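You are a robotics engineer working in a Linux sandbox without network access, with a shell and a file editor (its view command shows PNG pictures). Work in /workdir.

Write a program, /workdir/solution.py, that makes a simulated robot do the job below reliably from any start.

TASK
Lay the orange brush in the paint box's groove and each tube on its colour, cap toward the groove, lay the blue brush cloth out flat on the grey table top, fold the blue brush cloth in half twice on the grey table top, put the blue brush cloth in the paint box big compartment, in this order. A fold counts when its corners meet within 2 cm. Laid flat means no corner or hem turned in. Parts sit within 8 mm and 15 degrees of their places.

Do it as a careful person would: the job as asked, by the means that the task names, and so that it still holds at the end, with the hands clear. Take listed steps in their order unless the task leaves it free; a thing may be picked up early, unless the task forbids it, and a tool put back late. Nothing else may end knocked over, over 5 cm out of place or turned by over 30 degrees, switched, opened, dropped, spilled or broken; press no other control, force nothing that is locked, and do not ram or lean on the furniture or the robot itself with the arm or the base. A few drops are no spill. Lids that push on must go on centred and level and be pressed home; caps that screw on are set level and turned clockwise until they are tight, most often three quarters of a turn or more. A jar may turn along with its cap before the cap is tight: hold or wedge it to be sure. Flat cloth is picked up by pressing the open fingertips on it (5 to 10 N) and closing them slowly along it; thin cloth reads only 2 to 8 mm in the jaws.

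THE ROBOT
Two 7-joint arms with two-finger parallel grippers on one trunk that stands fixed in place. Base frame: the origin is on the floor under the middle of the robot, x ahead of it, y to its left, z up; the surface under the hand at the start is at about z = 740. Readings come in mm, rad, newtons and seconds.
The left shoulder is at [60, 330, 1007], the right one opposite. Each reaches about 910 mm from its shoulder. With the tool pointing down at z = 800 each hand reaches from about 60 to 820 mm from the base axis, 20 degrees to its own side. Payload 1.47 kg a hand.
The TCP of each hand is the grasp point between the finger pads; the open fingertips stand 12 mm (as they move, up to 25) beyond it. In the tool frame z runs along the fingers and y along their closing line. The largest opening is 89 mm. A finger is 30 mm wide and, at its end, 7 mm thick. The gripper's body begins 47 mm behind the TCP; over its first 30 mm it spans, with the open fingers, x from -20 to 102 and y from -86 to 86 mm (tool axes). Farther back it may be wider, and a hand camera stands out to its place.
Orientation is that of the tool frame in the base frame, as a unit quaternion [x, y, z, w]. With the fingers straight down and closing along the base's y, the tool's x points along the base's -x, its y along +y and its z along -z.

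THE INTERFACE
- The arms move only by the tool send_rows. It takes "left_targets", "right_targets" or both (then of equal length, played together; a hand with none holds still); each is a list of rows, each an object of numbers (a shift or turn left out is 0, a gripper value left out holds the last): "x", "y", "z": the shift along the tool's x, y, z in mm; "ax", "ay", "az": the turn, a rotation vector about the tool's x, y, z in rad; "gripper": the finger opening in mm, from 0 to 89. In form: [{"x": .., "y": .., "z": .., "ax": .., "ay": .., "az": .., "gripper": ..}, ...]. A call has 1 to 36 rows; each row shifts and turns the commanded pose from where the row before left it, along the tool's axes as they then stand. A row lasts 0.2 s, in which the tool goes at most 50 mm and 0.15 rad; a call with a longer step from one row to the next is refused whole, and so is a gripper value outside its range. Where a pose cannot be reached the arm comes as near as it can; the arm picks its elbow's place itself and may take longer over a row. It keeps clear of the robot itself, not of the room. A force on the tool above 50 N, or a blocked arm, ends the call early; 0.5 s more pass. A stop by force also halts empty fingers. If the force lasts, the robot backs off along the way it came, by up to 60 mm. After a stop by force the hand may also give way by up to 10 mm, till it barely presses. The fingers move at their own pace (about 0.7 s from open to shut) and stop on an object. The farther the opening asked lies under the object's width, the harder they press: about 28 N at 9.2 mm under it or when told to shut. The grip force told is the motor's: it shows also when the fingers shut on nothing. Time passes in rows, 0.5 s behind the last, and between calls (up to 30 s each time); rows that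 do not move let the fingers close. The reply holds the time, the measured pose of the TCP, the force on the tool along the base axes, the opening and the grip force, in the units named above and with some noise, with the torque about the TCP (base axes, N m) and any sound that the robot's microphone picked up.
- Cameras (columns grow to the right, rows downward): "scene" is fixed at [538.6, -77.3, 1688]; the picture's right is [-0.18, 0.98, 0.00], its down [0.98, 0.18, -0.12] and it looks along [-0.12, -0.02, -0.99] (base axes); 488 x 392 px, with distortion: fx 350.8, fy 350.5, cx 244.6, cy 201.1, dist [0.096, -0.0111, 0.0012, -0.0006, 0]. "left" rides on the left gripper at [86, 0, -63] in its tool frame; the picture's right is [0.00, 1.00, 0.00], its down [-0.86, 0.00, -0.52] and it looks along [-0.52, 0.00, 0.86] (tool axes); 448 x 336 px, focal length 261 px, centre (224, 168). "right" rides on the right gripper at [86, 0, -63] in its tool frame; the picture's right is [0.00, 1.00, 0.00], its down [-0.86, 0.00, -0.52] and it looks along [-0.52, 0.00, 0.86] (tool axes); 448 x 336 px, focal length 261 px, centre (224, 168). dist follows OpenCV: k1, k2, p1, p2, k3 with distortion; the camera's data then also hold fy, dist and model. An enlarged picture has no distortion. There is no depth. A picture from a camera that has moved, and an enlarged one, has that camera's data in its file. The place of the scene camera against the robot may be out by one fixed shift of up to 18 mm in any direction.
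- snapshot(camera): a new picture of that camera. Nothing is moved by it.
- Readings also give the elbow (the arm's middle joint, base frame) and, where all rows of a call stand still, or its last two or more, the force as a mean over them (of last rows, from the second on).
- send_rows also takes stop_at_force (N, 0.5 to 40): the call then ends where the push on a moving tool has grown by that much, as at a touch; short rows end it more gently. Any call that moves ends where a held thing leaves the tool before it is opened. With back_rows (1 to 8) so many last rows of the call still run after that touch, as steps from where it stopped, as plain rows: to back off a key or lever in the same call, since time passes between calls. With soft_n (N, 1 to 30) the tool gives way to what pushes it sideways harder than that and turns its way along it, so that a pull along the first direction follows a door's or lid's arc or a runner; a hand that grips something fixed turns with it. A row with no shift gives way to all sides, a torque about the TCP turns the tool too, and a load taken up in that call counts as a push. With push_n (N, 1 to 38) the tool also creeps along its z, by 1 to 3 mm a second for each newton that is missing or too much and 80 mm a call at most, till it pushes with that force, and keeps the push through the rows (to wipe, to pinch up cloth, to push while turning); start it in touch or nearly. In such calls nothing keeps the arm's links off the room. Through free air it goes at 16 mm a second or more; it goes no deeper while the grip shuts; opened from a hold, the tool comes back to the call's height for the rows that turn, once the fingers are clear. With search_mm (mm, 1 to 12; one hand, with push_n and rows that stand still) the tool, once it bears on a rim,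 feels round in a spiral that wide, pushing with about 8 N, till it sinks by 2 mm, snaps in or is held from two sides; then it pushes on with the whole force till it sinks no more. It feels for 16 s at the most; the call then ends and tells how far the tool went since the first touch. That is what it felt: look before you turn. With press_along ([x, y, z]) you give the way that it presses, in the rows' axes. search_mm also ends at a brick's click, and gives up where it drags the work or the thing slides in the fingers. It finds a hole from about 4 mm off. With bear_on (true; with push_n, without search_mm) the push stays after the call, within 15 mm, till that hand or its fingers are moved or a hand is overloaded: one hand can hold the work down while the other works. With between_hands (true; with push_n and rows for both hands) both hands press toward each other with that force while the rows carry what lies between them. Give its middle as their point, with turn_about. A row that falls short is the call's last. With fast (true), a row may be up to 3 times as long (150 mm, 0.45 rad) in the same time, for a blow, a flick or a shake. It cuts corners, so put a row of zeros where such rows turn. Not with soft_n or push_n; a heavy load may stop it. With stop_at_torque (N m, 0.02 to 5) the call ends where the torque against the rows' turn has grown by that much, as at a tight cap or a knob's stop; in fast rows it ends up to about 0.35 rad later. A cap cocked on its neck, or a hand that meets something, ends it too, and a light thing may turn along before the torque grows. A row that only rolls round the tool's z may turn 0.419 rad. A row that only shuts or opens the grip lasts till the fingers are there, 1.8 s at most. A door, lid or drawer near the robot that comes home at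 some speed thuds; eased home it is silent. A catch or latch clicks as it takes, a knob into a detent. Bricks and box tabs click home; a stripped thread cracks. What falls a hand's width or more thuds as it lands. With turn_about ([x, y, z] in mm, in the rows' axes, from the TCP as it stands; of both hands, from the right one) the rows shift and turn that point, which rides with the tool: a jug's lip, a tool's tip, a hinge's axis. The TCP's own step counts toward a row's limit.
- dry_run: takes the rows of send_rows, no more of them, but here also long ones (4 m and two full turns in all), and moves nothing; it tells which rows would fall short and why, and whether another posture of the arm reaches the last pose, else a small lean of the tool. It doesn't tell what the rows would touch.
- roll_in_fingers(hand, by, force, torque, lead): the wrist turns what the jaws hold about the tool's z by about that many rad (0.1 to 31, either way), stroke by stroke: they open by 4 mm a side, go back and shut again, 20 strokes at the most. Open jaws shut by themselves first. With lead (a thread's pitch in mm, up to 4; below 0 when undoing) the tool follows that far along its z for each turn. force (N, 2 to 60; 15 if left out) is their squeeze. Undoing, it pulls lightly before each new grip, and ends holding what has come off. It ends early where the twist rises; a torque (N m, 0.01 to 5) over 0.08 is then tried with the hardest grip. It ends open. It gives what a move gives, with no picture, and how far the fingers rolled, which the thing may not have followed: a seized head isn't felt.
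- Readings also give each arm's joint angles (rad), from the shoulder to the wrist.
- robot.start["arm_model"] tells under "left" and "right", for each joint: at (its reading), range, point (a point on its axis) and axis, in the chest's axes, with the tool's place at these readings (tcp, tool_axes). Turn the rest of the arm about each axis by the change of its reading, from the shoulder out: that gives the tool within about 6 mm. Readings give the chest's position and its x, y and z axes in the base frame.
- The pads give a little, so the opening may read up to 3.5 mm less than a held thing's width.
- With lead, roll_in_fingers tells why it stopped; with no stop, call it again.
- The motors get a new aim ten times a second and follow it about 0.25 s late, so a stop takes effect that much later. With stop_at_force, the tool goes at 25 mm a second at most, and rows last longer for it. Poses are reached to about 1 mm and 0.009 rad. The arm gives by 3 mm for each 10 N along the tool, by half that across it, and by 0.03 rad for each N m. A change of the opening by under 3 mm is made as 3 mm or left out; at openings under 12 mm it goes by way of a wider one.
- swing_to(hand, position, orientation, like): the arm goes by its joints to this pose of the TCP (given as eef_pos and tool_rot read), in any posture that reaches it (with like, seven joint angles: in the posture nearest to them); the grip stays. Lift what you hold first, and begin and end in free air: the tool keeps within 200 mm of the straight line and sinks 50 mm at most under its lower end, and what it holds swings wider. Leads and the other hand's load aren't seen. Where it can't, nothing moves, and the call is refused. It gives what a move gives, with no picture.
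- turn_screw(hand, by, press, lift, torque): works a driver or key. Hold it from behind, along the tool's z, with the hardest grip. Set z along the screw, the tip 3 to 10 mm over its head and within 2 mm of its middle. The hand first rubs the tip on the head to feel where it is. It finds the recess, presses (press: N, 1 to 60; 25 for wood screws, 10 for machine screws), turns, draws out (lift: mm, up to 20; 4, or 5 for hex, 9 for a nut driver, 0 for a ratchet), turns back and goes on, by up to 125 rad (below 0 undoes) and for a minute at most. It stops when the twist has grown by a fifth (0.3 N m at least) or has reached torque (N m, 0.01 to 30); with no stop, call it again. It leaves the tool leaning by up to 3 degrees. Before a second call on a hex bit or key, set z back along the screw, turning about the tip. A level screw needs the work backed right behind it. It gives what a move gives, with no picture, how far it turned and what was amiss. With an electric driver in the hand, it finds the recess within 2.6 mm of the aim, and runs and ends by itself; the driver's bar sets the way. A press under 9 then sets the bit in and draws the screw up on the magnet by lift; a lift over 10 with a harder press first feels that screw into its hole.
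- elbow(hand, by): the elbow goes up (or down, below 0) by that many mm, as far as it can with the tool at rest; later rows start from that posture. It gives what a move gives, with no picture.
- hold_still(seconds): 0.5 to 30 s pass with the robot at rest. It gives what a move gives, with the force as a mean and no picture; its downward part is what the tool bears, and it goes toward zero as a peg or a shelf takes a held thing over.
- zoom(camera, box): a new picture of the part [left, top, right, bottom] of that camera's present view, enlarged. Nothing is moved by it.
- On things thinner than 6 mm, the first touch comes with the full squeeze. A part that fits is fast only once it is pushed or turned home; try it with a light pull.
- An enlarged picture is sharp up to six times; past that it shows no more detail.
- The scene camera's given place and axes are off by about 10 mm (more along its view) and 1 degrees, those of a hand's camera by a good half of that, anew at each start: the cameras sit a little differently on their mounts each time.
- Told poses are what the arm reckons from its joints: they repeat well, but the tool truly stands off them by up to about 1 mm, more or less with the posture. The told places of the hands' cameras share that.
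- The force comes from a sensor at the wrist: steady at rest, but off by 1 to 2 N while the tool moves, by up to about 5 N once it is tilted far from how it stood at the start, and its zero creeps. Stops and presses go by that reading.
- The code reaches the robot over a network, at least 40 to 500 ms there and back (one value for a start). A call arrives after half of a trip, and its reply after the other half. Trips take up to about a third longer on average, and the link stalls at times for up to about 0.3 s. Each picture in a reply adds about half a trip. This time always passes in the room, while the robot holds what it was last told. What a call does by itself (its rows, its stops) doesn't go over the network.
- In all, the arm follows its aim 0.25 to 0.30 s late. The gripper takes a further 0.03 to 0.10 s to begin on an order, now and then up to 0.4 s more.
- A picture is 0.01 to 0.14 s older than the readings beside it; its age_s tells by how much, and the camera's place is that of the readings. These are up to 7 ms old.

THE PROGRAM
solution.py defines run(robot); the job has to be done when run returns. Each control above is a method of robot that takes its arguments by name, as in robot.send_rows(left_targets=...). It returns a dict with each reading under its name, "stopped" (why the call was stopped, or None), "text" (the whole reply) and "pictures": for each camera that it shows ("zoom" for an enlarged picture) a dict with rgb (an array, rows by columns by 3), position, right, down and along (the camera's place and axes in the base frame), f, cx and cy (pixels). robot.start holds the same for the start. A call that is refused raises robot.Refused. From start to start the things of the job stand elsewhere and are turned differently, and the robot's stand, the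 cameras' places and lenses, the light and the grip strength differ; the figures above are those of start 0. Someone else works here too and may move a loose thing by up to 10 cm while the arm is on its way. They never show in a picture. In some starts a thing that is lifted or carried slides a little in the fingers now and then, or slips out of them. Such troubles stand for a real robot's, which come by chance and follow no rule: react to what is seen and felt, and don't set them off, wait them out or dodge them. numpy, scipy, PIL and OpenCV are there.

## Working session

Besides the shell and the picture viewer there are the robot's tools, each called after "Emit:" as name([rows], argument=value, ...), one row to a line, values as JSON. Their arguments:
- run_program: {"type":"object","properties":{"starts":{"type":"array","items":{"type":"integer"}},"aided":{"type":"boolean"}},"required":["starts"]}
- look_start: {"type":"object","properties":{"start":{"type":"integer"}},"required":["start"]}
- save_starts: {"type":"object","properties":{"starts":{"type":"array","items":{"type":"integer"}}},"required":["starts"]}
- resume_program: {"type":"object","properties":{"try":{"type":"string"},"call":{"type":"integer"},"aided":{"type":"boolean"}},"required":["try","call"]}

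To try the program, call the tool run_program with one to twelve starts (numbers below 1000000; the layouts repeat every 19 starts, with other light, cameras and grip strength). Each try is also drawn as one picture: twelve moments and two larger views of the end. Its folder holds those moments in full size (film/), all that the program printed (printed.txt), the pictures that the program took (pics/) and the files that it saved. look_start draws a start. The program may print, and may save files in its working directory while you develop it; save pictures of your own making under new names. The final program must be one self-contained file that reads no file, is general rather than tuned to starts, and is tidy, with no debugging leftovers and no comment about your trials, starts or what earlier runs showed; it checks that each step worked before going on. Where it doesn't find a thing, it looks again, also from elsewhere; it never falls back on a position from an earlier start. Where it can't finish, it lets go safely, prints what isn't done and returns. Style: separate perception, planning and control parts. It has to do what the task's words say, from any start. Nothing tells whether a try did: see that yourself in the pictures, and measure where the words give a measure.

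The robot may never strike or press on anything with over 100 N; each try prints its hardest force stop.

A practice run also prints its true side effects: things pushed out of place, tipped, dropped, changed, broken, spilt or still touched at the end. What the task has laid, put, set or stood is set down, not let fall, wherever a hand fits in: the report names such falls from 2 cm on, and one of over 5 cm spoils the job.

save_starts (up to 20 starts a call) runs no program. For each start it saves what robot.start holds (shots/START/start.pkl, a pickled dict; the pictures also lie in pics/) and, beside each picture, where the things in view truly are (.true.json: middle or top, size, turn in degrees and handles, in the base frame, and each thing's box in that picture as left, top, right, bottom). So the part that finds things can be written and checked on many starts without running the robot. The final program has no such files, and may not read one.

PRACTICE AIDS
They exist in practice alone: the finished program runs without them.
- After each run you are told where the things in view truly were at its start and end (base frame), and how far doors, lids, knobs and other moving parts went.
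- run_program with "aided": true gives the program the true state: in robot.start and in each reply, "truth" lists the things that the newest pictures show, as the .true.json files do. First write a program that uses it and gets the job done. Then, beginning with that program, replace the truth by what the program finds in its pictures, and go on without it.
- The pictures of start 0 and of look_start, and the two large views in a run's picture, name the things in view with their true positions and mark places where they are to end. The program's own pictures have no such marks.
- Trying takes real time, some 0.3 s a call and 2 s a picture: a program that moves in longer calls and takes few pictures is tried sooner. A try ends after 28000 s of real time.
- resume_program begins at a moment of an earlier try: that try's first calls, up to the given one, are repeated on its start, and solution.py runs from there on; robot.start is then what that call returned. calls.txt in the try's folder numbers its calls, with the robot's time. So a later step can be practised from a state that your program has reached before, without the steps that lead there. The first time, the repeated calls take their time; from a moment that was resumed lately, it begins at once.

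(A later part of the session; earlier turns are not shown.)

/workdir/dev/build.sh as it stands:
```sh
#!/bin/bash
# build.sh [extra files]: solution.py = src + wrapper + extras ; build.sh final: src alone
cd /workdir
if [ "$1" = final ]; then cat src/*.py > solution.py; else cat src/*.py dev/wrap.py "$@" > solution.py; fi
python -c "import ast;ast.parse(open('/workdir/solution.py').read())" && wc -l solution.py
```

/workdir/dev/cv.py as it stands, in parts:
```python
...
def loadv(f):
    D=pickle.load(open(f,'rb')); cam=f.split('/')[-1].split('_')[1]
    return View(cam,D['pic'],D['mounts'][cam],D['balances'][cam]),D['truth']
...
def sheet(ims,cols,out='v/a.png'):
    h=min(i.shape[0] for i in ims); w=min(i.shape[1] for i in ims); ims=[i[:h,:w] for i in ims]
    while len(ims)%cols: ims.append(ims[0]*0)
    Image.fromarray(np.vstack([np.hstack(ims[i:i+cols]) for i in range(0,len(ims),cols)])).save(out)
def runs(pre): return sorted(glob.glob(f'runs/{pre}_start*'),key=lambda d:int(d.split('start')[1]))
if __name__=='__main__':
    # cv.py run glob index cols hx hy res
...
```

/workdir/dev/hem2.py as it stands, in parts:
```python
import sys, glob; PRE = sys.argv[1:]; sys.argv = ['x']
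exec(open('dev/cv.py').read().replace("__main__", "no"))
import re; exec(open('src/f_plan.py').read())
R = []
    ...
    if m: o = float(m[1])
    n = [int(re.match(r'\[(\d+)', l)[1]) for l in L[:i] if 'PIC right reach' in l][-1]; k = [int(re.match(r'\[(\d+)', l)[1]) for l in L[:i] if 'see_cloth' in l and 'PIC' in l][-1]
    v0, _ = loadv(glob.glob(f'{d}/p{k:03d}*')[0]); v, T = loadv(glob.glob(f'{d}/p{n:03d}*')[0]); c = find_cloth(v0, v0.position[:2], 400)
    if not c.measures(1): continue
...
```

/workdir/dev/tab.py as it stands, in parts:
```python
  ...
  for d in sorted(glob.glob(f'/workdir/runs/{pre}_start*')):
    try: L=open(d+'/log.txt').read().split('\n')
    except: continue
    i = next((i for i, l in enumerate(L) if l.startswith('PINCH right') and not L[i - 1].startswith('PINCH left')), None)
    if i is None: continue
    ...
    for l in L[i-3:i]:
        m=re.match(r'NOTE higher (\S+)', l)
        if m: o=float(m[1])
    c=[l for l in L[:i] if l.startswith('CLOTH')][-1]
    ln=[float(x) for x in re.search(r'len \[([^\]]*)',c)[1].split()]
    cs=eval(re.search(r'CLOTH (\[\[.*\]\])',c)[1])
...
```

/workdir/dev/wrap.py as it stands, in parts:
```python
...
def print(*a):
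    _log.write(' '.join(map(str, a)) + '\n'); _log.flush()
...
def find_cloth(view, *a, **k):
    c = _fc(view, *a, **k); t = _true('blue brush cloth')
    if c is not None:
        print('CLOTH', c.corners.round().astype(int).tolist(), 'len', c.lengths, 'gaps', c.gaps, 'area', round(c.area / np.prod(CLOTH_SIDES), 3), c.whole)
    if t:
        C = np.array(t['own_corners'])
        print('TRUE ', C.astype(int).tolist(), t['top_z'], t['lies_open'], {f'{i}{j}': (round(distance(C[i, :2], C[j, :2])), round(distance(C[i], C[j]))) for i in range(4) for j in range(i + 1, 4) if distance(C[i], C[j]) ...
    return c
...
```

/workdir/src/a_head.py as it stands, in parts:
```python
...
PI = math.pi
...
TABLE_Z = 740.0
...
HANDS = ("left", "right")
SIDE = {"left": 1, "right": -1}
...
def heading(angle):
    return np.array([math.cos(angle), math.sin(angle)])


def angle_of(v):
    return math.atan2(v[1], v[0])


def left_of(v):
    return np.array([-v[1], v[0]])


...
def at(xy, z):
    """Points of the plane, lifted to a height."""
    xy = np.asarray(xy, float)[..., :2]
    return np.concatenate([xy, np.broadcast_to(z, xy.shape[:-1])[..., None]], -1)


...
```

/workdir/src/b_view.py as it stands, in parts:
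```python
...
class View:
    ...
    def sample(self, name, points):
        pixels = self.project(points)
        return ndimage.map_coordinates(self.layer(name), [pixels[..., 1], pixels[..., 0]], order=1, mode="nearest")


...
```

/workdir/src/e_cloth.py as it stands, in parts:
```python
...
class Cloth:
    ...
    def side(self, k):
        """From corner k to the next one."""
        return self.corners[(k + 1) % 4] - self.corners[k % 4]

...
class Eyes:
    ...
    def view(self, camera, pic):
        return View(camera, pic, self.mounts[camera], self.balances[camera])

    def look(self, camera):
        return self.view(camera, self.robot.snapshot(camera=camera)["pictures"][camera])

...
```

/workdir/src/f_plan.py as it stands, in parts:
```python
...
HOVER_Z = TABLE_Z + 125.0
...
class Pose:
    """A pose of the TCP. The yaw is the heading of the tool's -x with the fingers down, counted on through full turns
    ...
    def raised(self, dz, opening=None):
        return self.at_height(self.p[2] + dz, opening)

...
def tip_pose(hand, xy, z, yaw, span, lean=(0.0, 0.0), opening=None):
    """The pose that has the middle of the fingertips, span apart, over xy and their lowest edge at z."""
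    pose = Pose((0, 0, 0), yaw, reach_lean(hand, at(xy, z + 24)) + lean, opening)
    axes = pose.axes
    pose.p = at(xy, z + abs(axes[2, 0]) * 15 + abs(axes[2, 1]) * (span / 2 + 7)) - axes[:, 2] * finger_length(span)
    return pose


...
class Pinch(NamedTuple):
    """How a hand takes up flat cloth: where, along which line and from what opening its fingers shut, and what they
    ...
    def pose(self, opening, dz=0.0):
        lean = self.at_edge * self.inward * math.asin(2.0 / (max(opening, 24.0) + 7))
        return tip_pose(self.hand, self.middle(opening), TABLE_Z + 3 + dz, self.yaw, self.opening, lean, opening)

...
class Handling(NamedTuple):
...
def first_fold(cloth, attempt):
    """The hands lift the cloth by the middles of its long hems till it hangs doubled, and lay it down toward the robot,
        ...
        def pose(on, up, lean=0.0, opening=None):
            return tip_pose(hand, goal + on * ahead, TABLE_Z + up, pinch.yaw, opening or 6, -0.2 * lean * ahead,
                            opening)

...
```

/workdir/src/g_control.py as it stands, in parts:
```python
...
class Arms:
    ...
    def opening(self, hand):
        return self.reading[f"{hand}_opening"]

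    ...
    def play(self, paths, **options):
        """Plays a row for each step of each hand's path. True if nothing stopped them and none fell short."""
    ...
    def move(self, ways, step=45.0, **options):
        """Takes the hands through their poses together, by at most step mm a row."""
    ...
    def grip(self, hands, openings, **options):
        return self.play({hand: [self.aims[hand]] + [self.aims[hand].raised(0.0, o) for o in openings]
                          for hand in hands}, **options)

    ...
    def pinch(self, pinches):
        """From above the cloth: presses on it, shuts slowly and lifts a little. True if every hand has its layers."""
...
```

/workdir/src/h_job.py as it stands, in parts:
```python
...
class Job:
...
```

```bash
cd /workdir; cat > dev/asym.py <<'E'
import sys, glob; PRE = sys.argv[1:]; sys.argv = ['x']
exec(open('dev/cv.py').read().replace("__main__", "no"))
import re; exec(open('src/f_plan.py').read())
def asym(view, held, along):
    outward = left_of(along) * np.sign(left_of(along) @ (view.position[:2] - held)); outs = np.arange(-8.0, 45.0, .5)
    def hem(aside):
        cloth = view.sample("cloth", at(held + aside * along + outs[:, None] * outward, TABLE_Z + 8)); return outs[np.argmax(np.cumsum(cloth - 0.6))]
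    return [hem(a) - hem(-a) for a in (25, 35, 45, 70)]
R = []
for pre in PRE:
  for d in runs(pre):
    try: L = open(d + '/log.txt').read().split('\n')
    except: continue
    i = next((i for i, l in enumerate(L) if l.startswith('PINCH right') and not L[i - 1].startswith('PINCH left')), None)
    if i is None: continue
    o = float(L[i].split()[3])
    for l in L[i-3:i]:
        m = re.match(r'NOTE higher (\S+)', l)
        if m: o = float(m[1])
    P = [k for k in range(i) if L[k].startswith('PINCH left') and L[k + 1].startswith('PINCH right')]
    k = P[-1]; num = lambda l: int(re.match(r'\[(\d+)', l)[1])
    pc = num([l for l in L[:k] if 'PIC' in l and 'see_cloth' in l][-1]); pp = [num(l) for l in L[k:k + 6] if 'PIC' in l][:2]
    v0, _ = loadv(glob.glob(f'{d}/p{pc:03d}*')[0]); c = find_cloth(v0, v0.position[:2], 400)
    w = first_fold(c, len(P) - 1 + (pre == '089')); V = [loadv(glob.glob(f'{d}/p{n:03d}*')[0])[0] for n in pp]
    A = [asym(v, w[v.camera].pinch.held, w[v.camera].pinch.inward) for v in V]
    cl = [l for l in L[:i] if l.startswith('CLOTH')][-1]; ln = [float(x) for x in re.search(r'len \[([^\]]*)', cl)[1].split()]
    shear = np.degrees(angle_of(c.side(1) - c.side(3)) - angle_of(c.side(2) - c.side(0)) + PI / 2)
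    R.append((ln[2], d[5:8] + '_' + d[-3:], len(P), o, A, shear, ln, V[0].rgb))
R.sort(key=lambda r: r[0])
for r in R: print(f'{r[0]:.0f} {r[6][0]:.0f}', r[1], 'n', r[2], 'o', r[3], 'L', *[f'{x:.0f}' for x in r[4][0]], 'R', *[f'{x:.0f}' for x in r[4][1]], f'sh {r[5]:.1f}')
sheet([np.clip(r[7][60:300,64:384], 0, 255).astype(np.uint8) for r in R[:4] + R[-12:]], 4)
E
python dev/asym.py 077 086 087 088 089
```

```text
304 303 088_406 n 1 o 6.4 L 2 4 4 3 R -4 -5 -5 -4 sh 0.4
304 302 077_328 n 1 o 6.8 L 2 2 2 1 R -4 -4 -4 -2 sh 0.3
304 307 077_348 n 1 o 6.4 L 7 7 6 5 R -4 -4 -4 -2 sh 0.1
305 302 077_368 n 1 o 6.3 L 3 4 4 2 R -4 -3 -2 -2 sh 0.2
305 303 087_394 n 1 o 6.4 L 4 6 6 6 R -4 -3 -3 -2 sh 0.3
305 303 086_371 n 1 o 6.3 L 4 4 4 2 R -2 -2 -2 0 sh -0.1
305 303 087_392 n 1 o 5.9 L 4 4 4 3 R -4 -4 -4 -4 sh 0.5
306 300 087_390 n 1 o 6.3 L 3 4 4 4 R -2 -2 -2 -2 sh 0.2
306 304 088_399 n 1 o 6.5 L 4 4 4 3 R -4 -4 -4 -2 sh -0.9
306 303 077_343 n 1 o 6.3 L 2 4 3 2 R -4 -4 -4 -2 sh -0.7
306 303 077_367 n 1 o 6.0 L 3 4 4 4 R -4 -4 -2 -2 sh -0.1
306 303 086_383 n 1 o 5.9 L 2 3 3 2 R -4 -4 -4 -3 sh -0.0
306 300 087_385 n 1 o 6.4 L 4 4 4 3 R -4 -4 -4 -4 sh 0.0
306 302 088_402 n 1 o 6.5 L 2 3 3 2 R -4 -4 -4 -2 sh -0.1
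306 302 088_404 n 1 o 6.5 L 3 4 4 4 R -4 -4 -4 -2 sh 0.4
306 302 077_364 n 1 o 6.4 L 2 4 4 2 R -3 -2 -3 -2 sh -0.0
306 304 089_402 n 1 o 8.3 L 4 4 4 4 R -4 -4 -4 -3 sh -0.2
307 302 077_371 n 1 o 5.9 L 2 4 4 3 R -2 -2 -2 -2 sh -0.2
307 302 089_397 n 1 o 5.9 L 4 6 6 6 R -4 -2 -4 -3 sh -0.1
307 304 077_315 n 2 o 6.0 L 5 6 5 4 R -5 -5 -6 -4 sh -0.7
307 304 088_398 n 1 o 6.0 L 2 4 4 2 R -4 -6 -6 -4 sh -0.4
307 303 087_396 n 1 o 6.8 L 2 3 4 2 R -4 -4 -3 -2 sh -0.4
307 302 088_400 n 1 o 6.5 L 3 4 4 4 R -4 -4 -5 -4 sh -0.3
307 304 089_401 n 1 o 6.4 L 4 5 5 4 R -4 -4 -4 -4 sh -0.7
308 306 086_361 n 1 o 6.0 L 3 6 6 4 R -4 -4 -4 -3 sh -0.6
308 304 077_312 n 1 o 6.0 L 4 4 4 3 R -4 -5 -4 -4 sh -0.6
308 304 087_393 n 1 o 6.0 L 2 3 3 2 R -5 -4 -4 -2 sh -0.7
308 304 088_405 n 1 o 6.1 L 4 5 5 5 R -4 -4 -4 -3 sh 0.0
308 302 087_389 n 1 o 6.1 L 2 2 4 2 R -4 -4 -4 -2 sh -0.5
308 302 089_400 n 1 o 8.0 L 4 4 4 4 R -4 -4 -4 -2 sh -0.6
308 306 087_387 n 1 o 6.0 L 2 2 3 2 R -4 -4 -4 -3 sh 0.7
308 303 089_408 n 1 o 5.6 L 4 4 4 4 R -4 -5 -5 -4 sh -0.3
308 304 077_362 n 1 o 6.4 L 3 4 5 4 R -4 -4 -4 -2 sh -0.4
308 302 086_367 n 2 o 6.0 L 5 6 5 4 R -3 -4 -4 -3 sh -0.9
308 304 088_401 n 1 o 12.0 L 5 2 2 1 R -3 -3 -3 -2 sh -0.7
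308 304 087_386 n 3 o 5.9 L 8 8 5 4 R -4 -4 -4 -2 sh -1.1
308 301 089_403 n 2 o 5.9 L 5 6 6 4 R -2 -3 -4 -4 sh -1.2
308 302 089_407 n 2 o 6.4 L 7 6 6 5 R -4 -4 -5 -6 sh -1.7
309 302 089_391 n 1 o 9.1 L 4 4 5 4 R -4 -4 -4 -3 sh -0.0
309 305 086_375 n 1 o 6.5 L 4 4 4 3 R -3 -4 -3 -2 sh -0.9
309 301 088_397 n 3 o 12.9 L 8 8 6 4 R -1 -3 -2 -1 sh -1.0
309 290 089_373 n 1 o 10.8 L 6 6 7 8 R -9 -9 -9 -10 sh 0.2
309 302 077_361 n 2 o 6.0 L 4 6 5 4 R -4 -4 -4 -2 sh -1.2
310 301 089_393 n 2 o 5.6 L 4 5 4 2 R -4 -4 -4 -2 sh -1.5
310 303 087_388 n 1 o 5.9 L 4 4 4 4 R -4 -4 -5 -4 sh -0.5
310 304 087_391 n 3 o 6.0 L 4 4 4 2 R -4 -4 -5 -2 sh -1.5
310 305 086_366 n 1 o 5.9 L 0 2 2 2 R -4 -4 -4 -3 sh 0.5
310 303 089_386 n 2 o 10.4 L 6 8 7 4 R -2 -2 -2 -2 sh -1.7
311 305 088_407 n 3 o 12.4 L 7 7 4 2 R -4 -4 -5 -3 sh -1.8
311 302 086_378 n 2 o 5.6 L 4 4 5 3 R -4 -4 -3 -0 sh -0.4
312 296 077_316 n 2 o 5.1 L 4 4 6 6 R -5 -6 -5 -5 sh -1.0
313 303 088_403 n 2 o 3.3 L 4 5 6 4 R -4 -4 -4 -2 sh -0.9
314 300 086_373 n 2 o 3.6 L 3 4 4 4 R -6 -5 -5 -4 sh -0.9
314 300 089_395 n 1 o 12.0 L 3 5 5 4 R -8 -2 -6 -4 sh -0.8
314 296 088_408 n 2 o 3.2 L 6 6 6 6 R -8 -6 -6 -5 sh -0.8
316 303 087_395 n 2 o 3.3 L 2 4 6 8 R -8 -8 -8 -9 sh -1.3
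```

```bash
cd /workdir; sed -n 145,150p runs/088_start403/calls.txt | cut -c1-400; sed -n 159,166p runs/088_start403/log.txt | cut -c1-300; cat > dev/asym1.py <<'E'
import sys, glob; PRE = sys.argv[1:]; sys.argv = ['x']
exec(open('dev/cv.py').read().replace("__main__", "no"))
import re; exec(open('src/f_plan.py').read())
def asym(view, held, along):
    outward = left_of(along) * np.sign(left_of(along) @ (view.position[:2] - held)); outs = np.arange(-18.0, 55.0, .5)
    def hem(aside):
        cloth = view.sample("cloth", at(held + aside * along + outs[:, None] * outward, TABLE_Z + 8)); return outs[np.argmax(np.cumsum(cloth - 0.6))]
    return [hem(a) - hem(-a) for a in (25, 35, 45, 70)]
R = []
for pre in PRE:
  for d in runs(pre):
    try: L = open(d + '/log.txt').read().split('\n')
    except: continue
    P = [k for k in range(len(L)-1) if L[k].startswith('PINCH left') and L[k + 1].startswith('PINCH right')]
    num = lambda l: int(re.match(r'\[(\d+)', l)[1])
    for att, k in enumerate(P):
        pc = num([l for l in L[:k] if 'PIC' in l and 'see_cloth' in l][-1]); pp = [num(l) for l in L[k:k + 4] if 'PIC left handle' in l][:1]
        if not pp: continue
        v0, _ = loadv(glob.glob(f'{d}/p{pc:03d}*')[0]); c = find_cloth(v0, v0.position[:2], 400)
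        w = first_fold(c, att + (pre == '089')); v = loadv(glob.glob(f'{d}/p{pp[0]:03d}*')[0])[0]; p = w['left'].pinch
        A = asym(v, p.held, p.inward)
        shear = np.degrees(angle_of(c.side(1) - c.side(3)) - angle_of(c.side(2) - c.side(0)) + PI / 2)
        R.append((abs(np.array(A[:3])).max(), d[5:8] + '_' + d[-3:], att, p.opening, A, shear, c.centre, np.degrees(angle_of(-p.inward)), c.lengths, v.rgb))
R.sort(key=lambda r: -r[0])
for r in R:
    if r[0] > 9 or r[2] == 0 and r[3] == 48: print(r[1], r[2], int(r[3]), 'L', *[f'{x:.0f}' for x in r[4]], f'sh {r[5]:.1f} y {r[6][1]:.0f} rot {r[7]:.1f}', *r[8].round().astype(int))
sheet([np.clip(r[9][100:336,64:384], 0, 255).astype(np.uint8) for r in R[:12] + R[-4:]], 4)
E
python dev/asym1.py 077 086 087 088 089
```

```text
145 358.8 s send_rows
146 360.1 s send_rows
147 362.4 s send_rows
148 365.9 s send_rows
149 368.5 s send_rows
150 368.7 s snapshot
[145] t=358.8 move/pinch/handle_cloth l [465.3, -28.9, 801.8] F=[0.0, 0.0, 0.1] o=47.5 j=[ 0.9  0.5 -0.1] r [461.3, -282.3, 800.7] F=[-0.7, -0.2, -0.3] o=48.5 j=[0.  0.1 0.1]
[146] t=360.1 move/pinch/handle_cloth l [464.7, -28.7, 769.9] F=[-0.1, 0.1, 0.0] o=47.5 j=[ 0.8  0.5 -0.1] r [461.7, -282.2, 769.8] F=[-0.1, 0.1, -0.3] o=48.5 j=[0.  0.2 0.1]
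[147] t=362.4 grip/pinch/handle_cloth l [465.6, -29.4, 764.5] F=[-2.0, 2.1, 8.6] o=48.5 j=[ 0.8  0.5 -0.1] r [462.5, -282.1, 765.4] F=[-1.3, -0.3, 6.5] o=45.5 j=[0.  0.2 0.1]
[148] t=365.9 pinch/handle_cloth/fold l [466.2, -30.1, 766.2] F=[-1.1, -0.1, 7.5] o=2.3 j=[ 0.9  0.5 -0.1] r [463.2, -281.7, 766.6] F=[-1.1, 0.1, 5.9] o=2.3 j=[0.  0.2 0.1]
[149] t=368.5 pinch/handle_cloth/fold l [464.8, -28.7, 777.6] F=[0.0, 0.0, -0.2] o=2.3 j=[ 0.9  0.5 -0.1] r [461.1, -282.3, 779.2] F=[-0.6, 0.3, -0.4] o=2.3 j=[0.  0.2 0.1]
PINCH left 0 2.3 True
PINCH right 0 2.3 True
[150] PIC left handle_cloth-fold
087_391 1 64 L 38 26 21 19 sh -0.5 y -153 rot -0.7 302 362 303 363
089_386 0 64 L 34 30 24 22 sh -0.1 y -153 rot 0.2 303 363 303 362
088_403 0 48 L 21 29 17 6 sh 0.2 y -155 rot -0.3 301 365 304 363
088_397 0 48 L 23 14 13 10 sh 0.3 y -153 rot -0.0 301 363 305 364
087_386 1 64 L 20 22 18 16 sh -0.9 y -154 rot -1.1 301 363 304 361
088_407 0 48 L 20 22 16 8 sh -0.5 y -106 rot -1.3 302 364 307 366
077_315 0 48 L 19 21 16 6 sh -0.1 y -154 rot -0.8 304 362 303 364
089_393 0 64 L 16 18 19 23 sh -0.2 y -153 rot -0.5 303 363 306 366
088_408 0 48 L 18 18 14 7 sh -0.1 y -150 rot -0.4 300 364 305 365
086_367 0 48 L 17 14 6 5 sh -0.3 y -152 rot -0.5 300 362 304 362
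089_407 0 64 L 15 17 14 14 sh -0.6 y -102 rot -0.7 302 364 305 364
077_316 0 48 L 14 14 11 6 sh -0.1 y -154 rot -0.1 300 364 305 363
086_373 0 48 L 14 14 11 6 sh 0.2 y -151 rot 0.1 300 363 304 366
088_407 1 64 L -4 6 14 25 sh -1.1 y -102 rot -0.8 301 365 306 363
086_378 0 48 L 12 9 6 4 sh 0.1 y -154 rot 0.1 303 363 305 362
087_395 0 48 L 12 12 10 6 sh -0.5 y -154 rot -0.7 302 364 305 363
087_391 0 48 L 10 10 8 5 sh 0.0 y -149 rot 0.6 302 363 304 365
077_361 0 48 L 9 10 10 6 sh -0.6 y -255 rot -1.2 302 365 305 362
088_397 1 64 L 10 9 7 5 sh -1.0 y -154 rot -1.1 300 362 304 361
087_386 0 48 L 10 7 5 4 sh 0.1 y -154 rot -0.3 297 363 305 360
077_348 0 48 L 7 7 6 5 sh 0.1 y -149 rot 0.4 297 361 304 362
086_361 0 48 L 3 6 6 4 sh -0.6 y -258 rot -1.6 300 364 306 362
087_394 0 48 L 4 6 6 6 sh 0.3 y -151 rot -0.0 306 359 303 363
077_362 0 48 L 3 4 5 4 sh -0.4 y -153 rot -0.7 303 363 306 364
088_401 0 48 L 5 2 2 1 sh -0.7 y -153 rot -0.7 305 362 306 365
088_405 0 48 L 4 5 5 5 sh 0.0 y -150 rot 0.4 303 362 303 362
077_312 0 48 L 4 4 4 3 sh -0.6 y -102 rot -0.6 304 365 306 364
077_367 0 48 L 3 4 4 4 sh -0.1 y -150 rot 0.1 303 362 304 362
087_388 0 48 L 4 4 4 4 sh -0.5 y -103 rot 0.5 303 363 305 362
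087_390 0 48 L 3 4 4 4 sh 0.2 y -154 rot -0.5 298 362 302 361
087_392 0 48 L 4 4 4 3 sh 0.5 y -148 rot 1.0 305 360 301 363
088_400 0 48 L 3 4 4 4 sh -0.3 y -150 rot -0.0 298 362 306 363
077_371 0 48 L 2 4 4 3 sh -0.2 y -152 rot -0.1 297 362 304 361
086_371 0 48 L 4 4 4 2 sh -0.1 y -152 rot -0.3 301 360 302 361
086_375 0 48 L 4 4 4 3 sh -0.9 y -152 rot -0.7 304 363 305 365
087_385 0 48 L 4 4 4 3 sh 0.0 y -152 rot -0.2 304 363 301 363
088_404 0 48 L 3 4 4 4 sh 0.4 y -149 rot 0.7 301 364 302 364
077_343 0 48 L 2 4 3 2 sh -0.7 y -150 rot -0.5 298 363 305 363
077_364 0 48 L 2 4 4 2 sh -0.0 y -102 rot -0.0 299 363 303 363
077_368 0 48 L 3 4 4 2 sh 0.2 y -152 rot -0.6 303 359 298 364
087_389 0 48 L 2 2 4 2 sh -0.5 y -152 rot -0.6 302 364 307 364
087_396 0 48 L 2 3 4 2 sh -0.4 y -100 rot 0.0 302 363 306 363
088_398 0 48 L 2 4 4 2 sh -0.4 y -204 rot -0.8 302 364 306 363
088_399 0 48 L 4 4 4 3 sh -0.9 y -252 rot -0.9 303 364 306 365
088_406 0 48 L 2 4 4 3 sh 0.4 y -149 rot 0.6 300 361 302 364
086_383 0 48 L 2 3 3 2 sh -0.0 y -101 rot 0.5 303 361 303 363
087_387 0 48 L 2 2 3 2 sh 0.7 y -150 rot 0.5 298 360 301 366
087_393 0 48 L 2 3 3 2 sh -0.7 y -158 rot -1.3 299 363 307 365
088_402 0 48 L 2 3 3 2 sh -0.1 y -99 rot 0.2 297 362 305 363
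077_328 0 48 L 2 2 2 1 sh 0.3 y -153 rot -0.3 303 364 301 364
086_366 0 48 L 0 2 2 2 sh 0.5 y -151 rot 0.8 300 364 302 364
```

View /workdir/v/a.png

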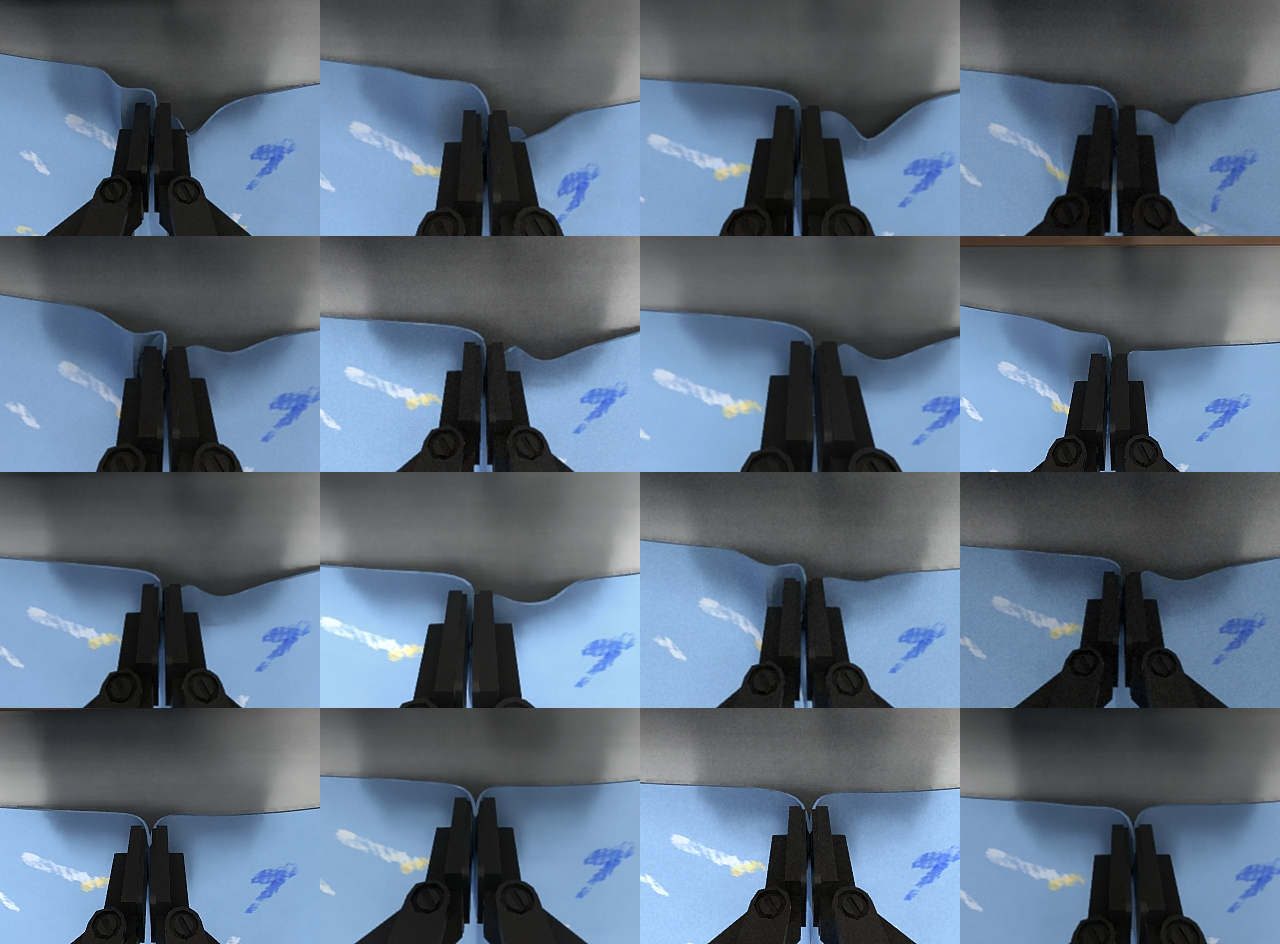

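```bash
cd /workdir; cat > dev/x19.py <<'E'


def asym(view, held, along):
    outward = left_of(along) * np.sign(left_of(along) @ (view.position[:2] - held)); outs = np.arange(-18.0, 55.0, .5)
    def hem(aside):
        cloth = view.sample("cloth", at(held + aside * along + outs[:, None] * outward, TABLE_Z + 8)); return outs[np.argmax(np.cumsum(cloth - 0.6))]
    return [round(hem(a) - hem(-a)) for a in (25, 35, 45, 70)]
def pinchv(arms, pinches, drift=0.0, side=0.0, steps=9, turn=0.0):
    force = max(pinch.force for pinch in pinches.values())
    arms.move({hand: [pinch.pose(pinch.opening, 35)] for hand, pinch in pinches.items()}, 25)
    arms.move({hand: [pinch.pose(pinch.opening, 4)] for hand, pinch in pinches.items()}, 12)
    arms.grip(pinches, [None] * 5, push_n=force)
    print('RES tq', *[np.round(arms.reading[h + '_ft_torque'], 2).tolist() for h in HANDS])
    paths = {}
    for hand, pinch in pinches.items():
        os = np.r_[np.linspace(pinch.opening, 0, steps), 0, 0]; z = pinch.pose(pinch.opening).p[2]
        paths[hand] = []
        for o in os:
            p = pinch.pose(o); s = 1 - o / pinch.opening
            paths[hand].append(Pose(at(p.p[:2] + s * np.array([side * (hand == 'left'), SIDE[hand] * drift]), z), p.yaw + s * turn * (hand == 'left'), p.lean, o))
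    arms.play(paths, push_n=force)
    arms.play({hand: [arms.aims[hand].raised(up) for up in (0, 1, 2, 3, 4, 5, 6, 11, 16, 16)] for hand in pinches})
def experiment(robot, opening=48.0, force=7, dx=0.0, dy=0.0, dyaw=0.0, **kw):
    job = Job(robot); arms = job.arms; pinches = {}
    for hand in HANDS:
        p = arms.pose(hand); arms.aims[hand] = Pose(at(p.p, HOVER_Z), p.yaw)
        ahead = heading(p.yaw + PI / 2); ahead = -ahead * np.sign(ahead[0]); l = hand == 'left'
        pinches[hand] = Pinch(hand, p.p[:2] + (dx * l, dy * l), ahead, p.yaw + dyaw * l, opening, False, force, 1.8, 6.0)
    pinchv(arms, pinches, **kw)
    sys.stdout.write(' '.join(f"{h} {arms.opening(h)} {asym(job.eyes.look(h), pinches[h].held, pinches[h].inward)}" for h in HANDS) + '\n')
E
cat > dev/v.sh <<'E'
#!/bin/bash
cd /workdir; printf '\nexperiment = partial(experiment, %s)\n' "$1" > dev/xv.py; dev/build.sh dev/x19.py dev/xv.py >/dev/null
E
chmod +x dev/v.sh; dev/v.sh "drift=0"; for r in 088_start403 088_start397 088_start407 088_start408 086_start367 086_start373 086_start378 087_start395 087_start391 087_start386; do echo $r $(grep "PIC right reach_cloth-handle_cloth-fold" runs/$r/log.txt | head -1); done
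```

```text
088_start403 [144] PIC right reach_cloth-handle_cloth-fold
088_start397 [153] PIC right reach_cloth-handle_cloth-fold
088_start407 [155] PIC right reach_cloth-handle_cloth-fold
088_start408 [139] PIC right reach_cloth-handle_cloth-fold
086_start367 [52] PIC right reach_cloth-handle_cloth-fold
086_start373 [52] PIC right reach_cloth-handle_cloth-fold
086_start378 [51] PIC right reach_cloth-handle_cloth-fold
087_start395 [142] PIC right reach_cloth-handle_cloth-fold
087_start391 [149] PIC right reach_cloth-handle_cloth-fold
087_start386 [137] PIC right reach_cloth-handle_cloth-fold
```

Emit:
resume_program(try="088_start403", call=144)

```text
start 403: the program ran to its end; ended at 369 s after 7 calls; force stops 0; side effects: brush cloth is still touched; picture: runs/090_start403/film.png
truly, at the start (base frame, mm): white small tube middle [548.0, 246.0, 754.0], turned -90.0 degrees; yellow small tube middle [444.0, 114.0, 754.0], turned 90.0 degrees; red small tube middle [548.0, 115.0, 754.0], turned 90.0 degrees; green small tube middle [444.0, 246.0, 754.0], turned -90.0 degrees; blue small tube middle [496.0, 114.0, 754.0], turned 90.0 degrees; black small tube middle [496.0, 246.0, 754.0], turned -90.0 degrees; blue brush cloth middle [736.0, 174.0, 746.0], its own corners [[571.0, 346.0, 761.0], [543.0, 53.0, 766.0], [896.0, 6.0, 741.0], [926.0, 307.0, 741.0]], 100% lying open; grey table top top [573.0, -270.0, 740.0], turned 90.0 degrees; paint box big compartment top [512.0, 180.0, 746.0], turned -90.0 degrees; canvas key middle [493.0, 419.0, 759.0], turned -180.0 degrees; canvas key middle [441.0, 419.0, 759.0], turned -180.0 degrees; canvas key middle [493.0, 499.0, 759.0], turned -180.0 degrees; canvas key middle [441.0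, 499.0, 759.0], turned -180.0 degrees; canvas key middle [389.0, 419.0, 759.0], turned -180.0 degrees; key rest middle [415.0, 455.0, 748.0], turned -90.0 degrees; canvas key middle [389.0, 499.0, 759.0], turned -180.0 degrees
truly, at the end (base frame, mm): white small tube middle [324.0, 286.0, 754.0], turned -3.0 degrees; yellow small tube middle [324.0, 247.0, 754.0], turned 0.0 degrees; black small tube middle [325.0, 76.0, 754.0], turned 5.0 degrees; orange brush middle [398.0, 176.0, 752.0], turned -90.0 degrees; blue brush cloth middle [467.0, -158.0, 743.0], its own corners [[306.0, -2.0, 741.0], [302.0, -306.0, 741.0], [622.0, -307.0, 741.0], [621.0, -5.0, 741.0]], 92% lying open; grey table top top [573.0, -270.0, 740.0], turned 90.0 degrees; paint box big compartment top [512.0, 181.0, 746.0], turned -90.0 degrees; paint box middle [438.0, 181.0, 753.0], turned -90.0 degrees; yellow t-shirt middle [644.0, -430.0, 775.0], its own corners (two of the hem, then the upper outer ends) [[564.0, -425.0, 742.0], [639.0, -407.0, 741.0], [661.0, -528.0, 741.0], [583.0, -357.0, 743.0]], the middle of its top edge [736.0, -482.0, 742.0], 17% lying open; folded t-shirt middle [394.0, -688.0, 750.0], turned -91.0 degrees; folded t-shirt middle [385.0, -693.0, 771.0], turned -89.0 degrees
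left 2.3 [3, 4, 4, 4] right 2.3 [-4, -6, -4, -3]
```

```bash
cd /workdir; cat runs/090_start403/log.txt | cut -c1-250; cat > dev/lp.py <<'E'
import sys, glob, re
import numpy as np
for pre in sys.argv[1:]:
  for d in sorted(glob.glob(f'/workdir/runs/{pre}_start*')):
    try: L=open(d+'/log.txt').read().split('\n')
    except: continue
    P=[k for k in range(len(L)-1) if L[k].startswith('PINCH left') and L[k+1].startswith('PINCH right')]
    for k in P[:1]:
        g=lambda l:[np.array(eval(x)) for x in re.findall(r'\[-?\d+\.\d+, -?\d+\.\d+, -?\d+\.\d+\]',l)]
        a,b,c,e=[g(L[k-j]) for j in (4,3,2,1)]
        t=[float(re.search(r't=(\S+)',L[k-j])[1]) for j in (4,3,2,1)]
        lop=any('lopsided left' in l for l in L[k:k+5])
        print(int(lop),d[-12:-9],d[-3:],'F',*b[1],'|',*c[1],'R',b[3][2],c[3][2],'z',b[0][2],c[0][2],'d',*(b[0]-a[0]).round(1)[:2],*(c[0]-a[0]).round(1)[:2],'t',round(t[2]-t[1],1), re.findall(r'o=(\S+)',L[k-3]))
E
python dev/lp.py 077 086 087 088 | sort | tr -d "[]',"
```

```text
[1] t=358.8 move/pinchv/experiment l [465.4, -28.9, 802.0] F=[0.0, 0.0, 0.1] o=47.5 j=[ 0.9  0.5 -0.1] r [461.3, -282.3, 800.8] F=[-0.7, -0.2, -0.3] o=48.5 j=[0.  0.1 0.1]
[2] t=360.1 move/pinchv/experiment l [464.8, -28.5, 769.9] F=[-0.1, 0.1, 0.0] o=47.5 j=[ 0.8  0.5 -0.1] r [461.7, -282.3, 769.6] F=[-0.1, 0.1, -0.3] o=48.5 j=[0.  0.2 0.1]
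[3] t=362.4 grip/pinchv/experiment l [465.5, -29.8, 764.5] F=[-1.9, 2.0, 8.5] o=48.5 j=[ 0.8  0.5 -0.1] r [462.7, -282.1, 765.0] F=[-0.7, -0.2, 5.7] o=47.5 j=[0.  0.2 0.1]
RES tq [0.05, 0.1, 0.01] [-0.06, 0.03, 0.0]
[4] t=365.9 pinchv/experiment/run l [466.5, -29.7, 766.2] F=[0.4, -0.2, 6.9] o=2.3 j=[ 0.8  0.5 -0.1] r [463.1, -281.9, 766.6] F=[-2.3, -0.1, 8.2] o=2.3 j=[0.  0.2 0.1]
[5] t=368.5 pinchv/experiment/run l [464.5, -28.6, 777.1] F=[0.0, -0.1, -0.4] o=2.3 j=[ 0.9  0.5 -0.1] r [462.0, -282.3, 779.2] F=[-0.4, 0.1, -0.4] o=2.3 j=[0.  0.2 0.1]
[6] PIC left experiment
[7] PIC right experiment
END t 368.5
0 077 312 F -1.6 1.2 7.7 | 0.2 0.4 8.1 R 7.9 7.6 z 764.4 766.3 d 0.9 -0.7 2.6 -1.1 t 8.3 48.0 48.4
0 077 328 F -1.5 1.5 6.7 | 0.2 -0.1 6.9 R 8.2 6.4 z 764.4 766.4 d 0.8 -0.6 2.3 -1.7 t 4.3 48.0 48.8
0 077 343 F 0.4 0.1 7.5 | 0.9 -0.2 6.7 R 8.8 6.1 z 764.7 766.1 d 1.7 -1.7 1.7 -2.4 t 3.1 45.6 48.3
0 077 348 F -2.1 1.3 8.4 | -0.7 -0.3 6.4 R 8.3 6.5 z 765.1 766.6 d 0.6 -0.7 0.8 -1.6 t 4.5 48.0 48.4
0 077 362 F -1.7 1.8 7.7 | -0.2 0.3 7.8 R 8.0 6.0 z 765.0 766.7 d 0.5 -0.5 1.5 -1.2 t 13.7 48.4 47.9
0 077 364 F -0.1 -0.3 7.9 | 0.9 -0.1 6.1 R 8.8 6.5 z 764.6 766.1 d 2.6 -1.1 1.7 -1.7 t 4.3 48.0 48.8
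0 077 367 F -1.7 1.9 8.2 | -0.4 1.8 8.5 R 6.2 6.2 z 764.7 766.4 d 1.1 -1.1 2.3 -1.6 t 3.5 48.9 48.0
0 077 368 F -1.3 1.4 7.2 | 0.3 0.5 6.1 R 7.3 6.9 z 764.3 766.3 d 0.2 -0.2 1.2 -0.6 t 4.4 48.5 48.1
0 077 371 F -1.3 1.2 6.8 | -0.4 0.1 7.7 R 8.4 8.0 z 764.6 766.2 d 1.1 -0.5 1.8 -0.7 t 3.5 48.1 48.5
0 086 361 F -1.5 2.0 9.2 | 0.8 0.0 6.9 R 6.1 7.3 z 764.1 766.2 d 0.0 -1.5 0.5 -2.7 t 8.8 48.8 48.0
0 086 366 F -0.5 1.6 6.8 | 0.0 0.4 7.1 R 6.7 6.8 z 765.0 766.9 d 0.4 -0.5 1.1 -2.0 t 8.2 48.4 48.1
0 086 371 F -2.0 2.1 8.3 | 0.5 0.3 6.8 R 6.6 5.4 z 764.5 766.2 d 1.2 -0.9 3.1 -2.0 t 7.5 48.5 48.1
0 086 375 F -1.9 1.9 8.0 | 0.5 0.0 6.5 R 7.1 6.3 z 764.2 766.1 d 0.6 -0.2 1.7 -1.5 t 4.2 48.9 47.2
0 086 383 F -0.4 0.1 6.3 | -0.3 -0.3 6.7 R 7.2 6.8 z 764.7 766.6 d 1.4 -1.7 1.8 -1.7 t 7.6 47.9 48.5
0 087 385 F -2.2 2.1 7.7 | -0.5 0.4 6.5 R 6.9 8.3 z 764.9 766.6 d 0.8 -0.5 1.4 -1.5 t 9.1 48.4 47.6
0 087 387 F -2.0 2.4 8.4 | 0.7 -0.7 6.7 R 8.6 8.2 z 764.7 766.4 d 0.9 -0.7 1.8 -1.6 t 9.2 48.4 48.9
0 087 388 F -1.0 2.4 8.1 | 0.8 0.8 7.2 R 7.2 7.3 z 764.2 765.9 d 0.5 -0.3 2.2 -0.9 t 8.9 48.8 48.8
0 087 389 F -0.9 1.2 6.7 | 0.4 -0.3 6.9 R 8.4 6.2 z 764.9 766.7 d 0.5 -0.9 1.6 -1.5 t 7.9 48.0 48.3
0 087 390 F -1.2 1.2 7.1 | 0.0 -0.2 6.4 R 7.6 6.8 z 765.2 766.9 d 0.4 -0.6 1.5 -1.4 t 4.6 48.5 47.5
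0 087 392 F 2.2 0.2 6.0 | 0.6 -0.2 6.2 R 7.4 7.9 z 765.1 767.0 d 2.3 -1.5 1.1 -1.7 t 9.1 48.4 49.3
0 087 393 F -0.9 2.2 6.8 | 0.3 0.6 6.8 R 9.0 8.7 z 764.9 766.4 d 1.0 -0.6 1.6 -2.0 t 4.4 48.0 48.4
0 087 394 F -1.6 2.0 8.3 | 0.9 -0.3 7.0 R 8.7 6.3 z 764.6 766.6 d 0.8 -0.5 2.0 -1.6 t 9.3 48.4 48.8
0 087 396 F -2.2 1.3 7.9 | -0.9 0.8 7.0 R 7.6 6.5 z 765.1 767.0 d 0.8 -0.5 1.5 -0.9 t 3.2 48.4 48.8
0 088 398 F -0.5 1.4 8.1 | 0.4 0.0 7.1 R 6.9 6.6 z 764.3 765.9 d 1.0 -1.1 1.6 -2.0 t 8.5 48.5 47.6
0 088 399 F -1.6 2.4 8.4 | 0.4 0.2 7.1 R 7.2 6.1 z 764.7 766.6 d 1.4 -0.2 1.8 -0.7 t 7.6 48.0 45.6
0 088 400 F -0.9 0.8 7.2 | -0.8 -0.3 8.1 R 8.0 5.5 z 764.7 766.4 d 0.9 -1.2 1.7 -1.6 t 3.3 48.0 46.8
0 088 401 F -1.8 1.3 8.5 | 0.4 0.5 7.3 R 8.4 6.2 z 765.1 766.9 d 1.3 -0.8 2.3 -1.5 t 4.7 48.9 48.9
0 088 402 F -2.6 0.9 8.1 | 0.2 -0.6 6.1 R 8.5 6.8 z 764.5 766.1 d 0.5 -0.2 1.6 -0.9 t 3.0 48.5 48.5
0 088 404 F -2.0 1.9 8.4 | -0.6 0.7 7.0 R 6.8 5.6 z 764.7 766.4 d 0.5 -0.4 1.2 -1.4 t 9.2 48.4 45.2
0 088 405 F -0.8 0.0 7.0 | -1.0 -0.7 7.8 R 8.1 7.9 z 765.0 766.8 d 0.9 -0.4 1.3 -1.4 t 8.9 48.4 48.4
0 088 406 F -1.5 2.2 8.0 | 0.0 0.6 7.5 R 8.4 7.7 z 764.3 766.1 d 0.4 -0.1 0.9 -1.2 t 4.7 48.8 48.0
1 077 315 F -1.9 2.0 8.5 | -0.9 1.1 8.0 R 8.4 6.9 z 764.6 766.4 d 0.7 -0.6 1.4 -1.1 t 4.5 48.9 48.9
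1 077 316 F -1.7 2.0 8.6 | 0.1 0.4 6.0 R 7.0 9.3 z 763.9 765.8 d 0.9 -0.5 0.8 -1.2 t 4.3 48.4 48.0
1 077 361 F -0.8 1.9 8.6 | -0.2 -0.3 7.1 R 8.6 6.0 z 764.4 766.1 d 1.5 -0.2 1.5 -0.9 t 4.8 48.4 48.4
1 086 367 F -1.2 1.8 8.2 | 0.2 -0.2 6.5 R 8.0 5.7 z 764.7 766.5 d 0.6 -0.4 1.8 -1.0 t 4.3 48.4 48.4
1 086 373 F -1.8 1.6 7.1 | 0.0 0.2 7.8 R 7.8 6.1 z 764.6 766.0 d 0.5 -0.3 1.1 -1.1 t 4.3 48.4 47.5
1 086 378 F -1.7 2.4 8.6 | 0.4 0.4 5.9 R 7.1 6.4 z 764.5 766.5 d 1.7 -0.8 1.8 -1.4 t 3.5 48.4 45.6
1 087 386 F -0.9 1.1 7.2 | 0.4 -0.4 6.4 R 6.8 7.1 z 764.8 766.9 d 0.5 -0.4 0.8 -2.0 t 4.6 48.4 48.1
1 087 391 F -2.0 2.3 8.0 | -0.3 0.1 7.2 R 7.6 7.4 z 764.8 766.5 d 0.7 -1.1 0.9 -2.0 t 3.2 48.7 48.0
1 087 395 F -1.1 0.8 6.7 | -0.6 -0.5 7.0 R 7.2 6.1 z 764.8 766.4 d 0.7 -0.8 1.2 -1.8 t 3.1 48.3 48.3
1 088 397 F -0.1 -0.6 7.3 | -0.5 -0.6 7.3 R 7.2 7.8 z 764.8 766.3 d 2.1 -1.2 2.1 -2.1 t 4.1 47.6 47.9
1 088 403 F -2.0 2.1 8.6 | -1.1 -0.1 7.5 R 6.5 5.9 z 764.5 766.2 d 0.9 -0.7 1.5 -1.4 t 3.5 48.5 45.5
1 088 407 F -0.9 0.4 7.2 | -0.5 0.0 6.8 R 8.6 6.8 z 764.6 766.5 d 0.8 -0.5 1.3 -1.4 t 9.5 48.4 48.4
1 088 408 F -2.5 1.7 7.9 | -0.7 0.1 7.2 R 6.6 7.3 z 764.5 766.4 d 1.1 -0.5 1.3 -1.1 t 4.5 48.5 48.5
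```

```bash
cd /workdir; cat > dev/x19.py <<'E'


def asym(view, held, along):
    outward = left_of(along) * np.sign(left_of(along) @ (view.position[:2] - held)); outs = np.arange(-18.0, 55.0, .5)
    def hem(aside):
        cloth = view.sample("cloth", at(held + aside * along + outs[:, None] * outward, TABLE_Z + 8)); return outs[np.argmax(np.cumsum(cloth - 0.6))]
    return [round(hem(a) - hem(-a)) for a in (25, 35, 45, 70)]
def out(*a): sys.stdout.write(' '.join(map(str, a)) + '\n')
def cop(arms):
    r = []
    for h in HANDS:
        F, T = arms.reading[h + '_wrist_force'], arms.reading[h + '_ft_torque']
        r.append(f"{h[0]} F{F[2]:.1f} x{(-22 * F[0] - 1000 * T[1]) / F[2]:.0f} y{(1000 * T[0] - 22 * F[1]) / F[2]:.0f} lean{np.round(arms.pose(h).lean * 1000).astype(int).tolist()}")
    return ' | '.join(r)
def experiment(robot, opening=48.0, force=7, dx=0.0, dy=0.0, dyaw=0.0, lean=(0, 0), rlean=(0, 0), probe=(), drift=0.0, side=0.0, steps=9, late=0):
    job = Job(robot); arms = job.arms; P = {}
    for hand in HANDS:
        p = arms.pose(hand); arms.aims[hand] = Pose(at(p.p, HOVER_Z), p.yaw); l = hand == 'left'
        P[hand] = (p.p[:2] + (dx * l, dy * l), p.yaw + dyaw * l)
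    def pose(h, dz, ln, o=opening, shift=(0, 0)): return tip_pose(h, P[h][0] + shift, TABLE_Z + 3 + dz, P[h][1], opening, np.array(ln, float), o)
    LN = dict(left=lean, right=rlean)
    arms.move({h: [pose(h, 35, LN[h])] for h in HANDS}, 25)
    for ln in probe:
        arms.move({h: [pose(h, 4, ln)] for h in HANDS}, 12); arms.grip(HANDS, [None] * 5, push_n=force); out(ln, cop(arms))
        arms.move({h: [pose(h, 10, ln)] for h in HANDS}, 12)
    arms.move({h: [pose(h, 4, LN[h])] for h in HANDS}, 12); arms.grip(HANDS, [None] * 5, push_n=force); out(cop(arms))
    t = arms.reading['time_s']; paths = {}
    for h in HANDS:
        wait = max(late * SIDE[h], 0)
        os = np.r_[[opening] * wait, np.linspace(opening, 0, steps), [0] * (2 + abs(late) - wait)]
        paths[h] = [pose(h, 0, LN[h], o, (1 - o / opening) * np.array([side * (h == 'left'), SIDE[h] * drift])) for o in os]
    arms.play(paths, push_n=force); out('t', round(arms.reading['time_s'] - t, 1), cop(arms))
    arms.play({hand: [arms.aims[hand].raised(up) for up in (0, 1, 2, 3, 4, 5, 6, 11, 16, 16)] for hand in HANDS})
    out(*[f"{h} {arms.opening(h)} {asym(job.eyes.look(h), P[h][0], np.array([-1.0, 0]))}" for h in HANDS])
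E
dev/v.sh "probe=[(0,0),(0.01,0),(-0.01,0),(0.02,0),(-0.02,0),(0,0.02),(0,-0.02)], lean=(0.015,0), rlean=(0.015,0)"
```

```text
(no output)
```

Emit:
resume_program(try="088_start403", call=144)

```text
start 403: the program ran to its end; ended at 402 s after 28 calls; force stops 0; side effects: brush cloth is still touched; picture: runs/091_start403/film.png
truly, at the start (base frame, mm): white small tube middle [548.0, 246.0, 754.0], turned -90.0 degrees; yellow small tube middle [444.0, 114.0, 754.0], turned 90.0 degrees; red small tube middle [548.0, 115.0, 754.0], turned 90.0 degrees; green small tube middle [444.0, 246.0, 754.0], turned -90.0 degrees; blue small tube middle [496.0, 114.0, 754.0], turned 90.0 degrees; black small tube middle [496.0, 246.0, 754.0], turned -90.0 degrees; blue brush cloth middle [736.0, 174.0, 746.0], its own corners [[571.0, 346.0, 761.0], [543.0, 53.0, 766.0], [896.0, 6.0, 741.0], [926.0, 307.0, 741.0]], 100% lying open; grey table top top [573.0, -270.0, 740.0], turned 90.0 degrees; paint box big compartment top [512.0, 180.0, 746.0], turned -90.0 degrees; canvas key middle [493.0, 419.0, 759.0], turned -180.0 degrees; canvas key middle [441.0, 419.0, 759.0], turned -180.0 degrees; canvas key middle [493.0, 499.0, 759.0], turned -180.0 degrees; canvas key middle [441.0, 499.0, 759.0], turned -180.0 degrees; canvas key middle [389.0, 419.0, 759.0], turned -180.0 degrees; key rest middle [415.0, 455.0, 748.0], turned -90.0 degrees; canvas key middle [389.0, 499.0, 759.0], turned -180.0 degrees
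truly, at the end (base frame, mm): white small tube middle [324.0, 286.0, 754.0], turned -3.0 degrees; yellow small tube middle [324.0, 247.0, 754.0], turned 0.0 degrees; red small tube middle [324.0, 203.0, 754.0], turned 1.0 degrees; black small tube middle [325.0, 76.0, 754.0], turned 5.0 degrees; orange brush middle [398.0, 176.0, 752.0], turned -90.0 degrees; blue brush cloth middle [467.0, -158.0, 744.0], its own corners [[307.0, -2.0, 741.0], [302.0, -305.0, 741.0], [622.0, -307.0, 741.0], [622.0, -5.0, 741.0]], 91% lying open; grey table top top [573.0, -270.0, 740.0], turned 90.0 degrees; paint box big compartment top [512.0, 181.0, 746.0], turned -90.0 degrees; paint box middle [438.0, 181.0, 753.0], turned -90.0 degrees; yellow t-shirt middle [644.0, -430.0, 775.0], its own corners (two of the hem, then the upper outer ends) [[564.0, -425.0, 742.0], [639.0, -407.0, 741.0], [661.0, -528.0, 741.0], [583.0, -357.0, 743.0]], the middle of its top edge [736.0, -482.0, 742.0], 17% lying open; folded t-shirt middle [394.0, -688.0, 750.0], turned -91.0 degrees; folded t-shirt middle [385.0, -693.0, 771.0], turned -89.0 degrees
(0, 0) l F8.7 x-8 y3 lean[0, -3] | r F7.8 x-6 y-5 lean[1, 1]
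(0.01, 0) l F7.0 x-20 y6 lean[7, -1] | r F7.9 x-17 y-12 lean[7, 1]
(-0.01, 0) l F7.6 x-4 y2 lean[-3, 3] | r F8.2 x1 y-12 lean[-6, -8]
(0.02, 0) l F8.3 x-27 y4 lean[14, -3] | r F6.9 x-20 y-3 lean[13, -4]
(-0.02, 0) l F6.7 x22 y-1 lean[-13, 1] | r F7.3 x17 y-5 lean[-13, -7]
(0, 0.02) l F8.2 x-8 y-0 lean[0, 14] | r F7.7 x-5 y-7 lean[-4, 21]
(0, -0.02) l F7.2 x-7 y3 lean[0, -17] | r F8.3 x-7 y-2 lean[4, -16]
l F8.4 x-23 y7 lean[10, -7] | r F8.1 x-25 y-12 lean[11, 0]
t 9.2 l F7.9 x-5 y4 lean[21, -7] | r F5.6 x8 y-8 lean[18, -1]
left 2.3 [2, 2, 4, 4] right 2.3 [-4, -4, -5, -3]
```

```bash
cd /workdir; dev/v.sh "late=2"
```

```text
(no output)
```

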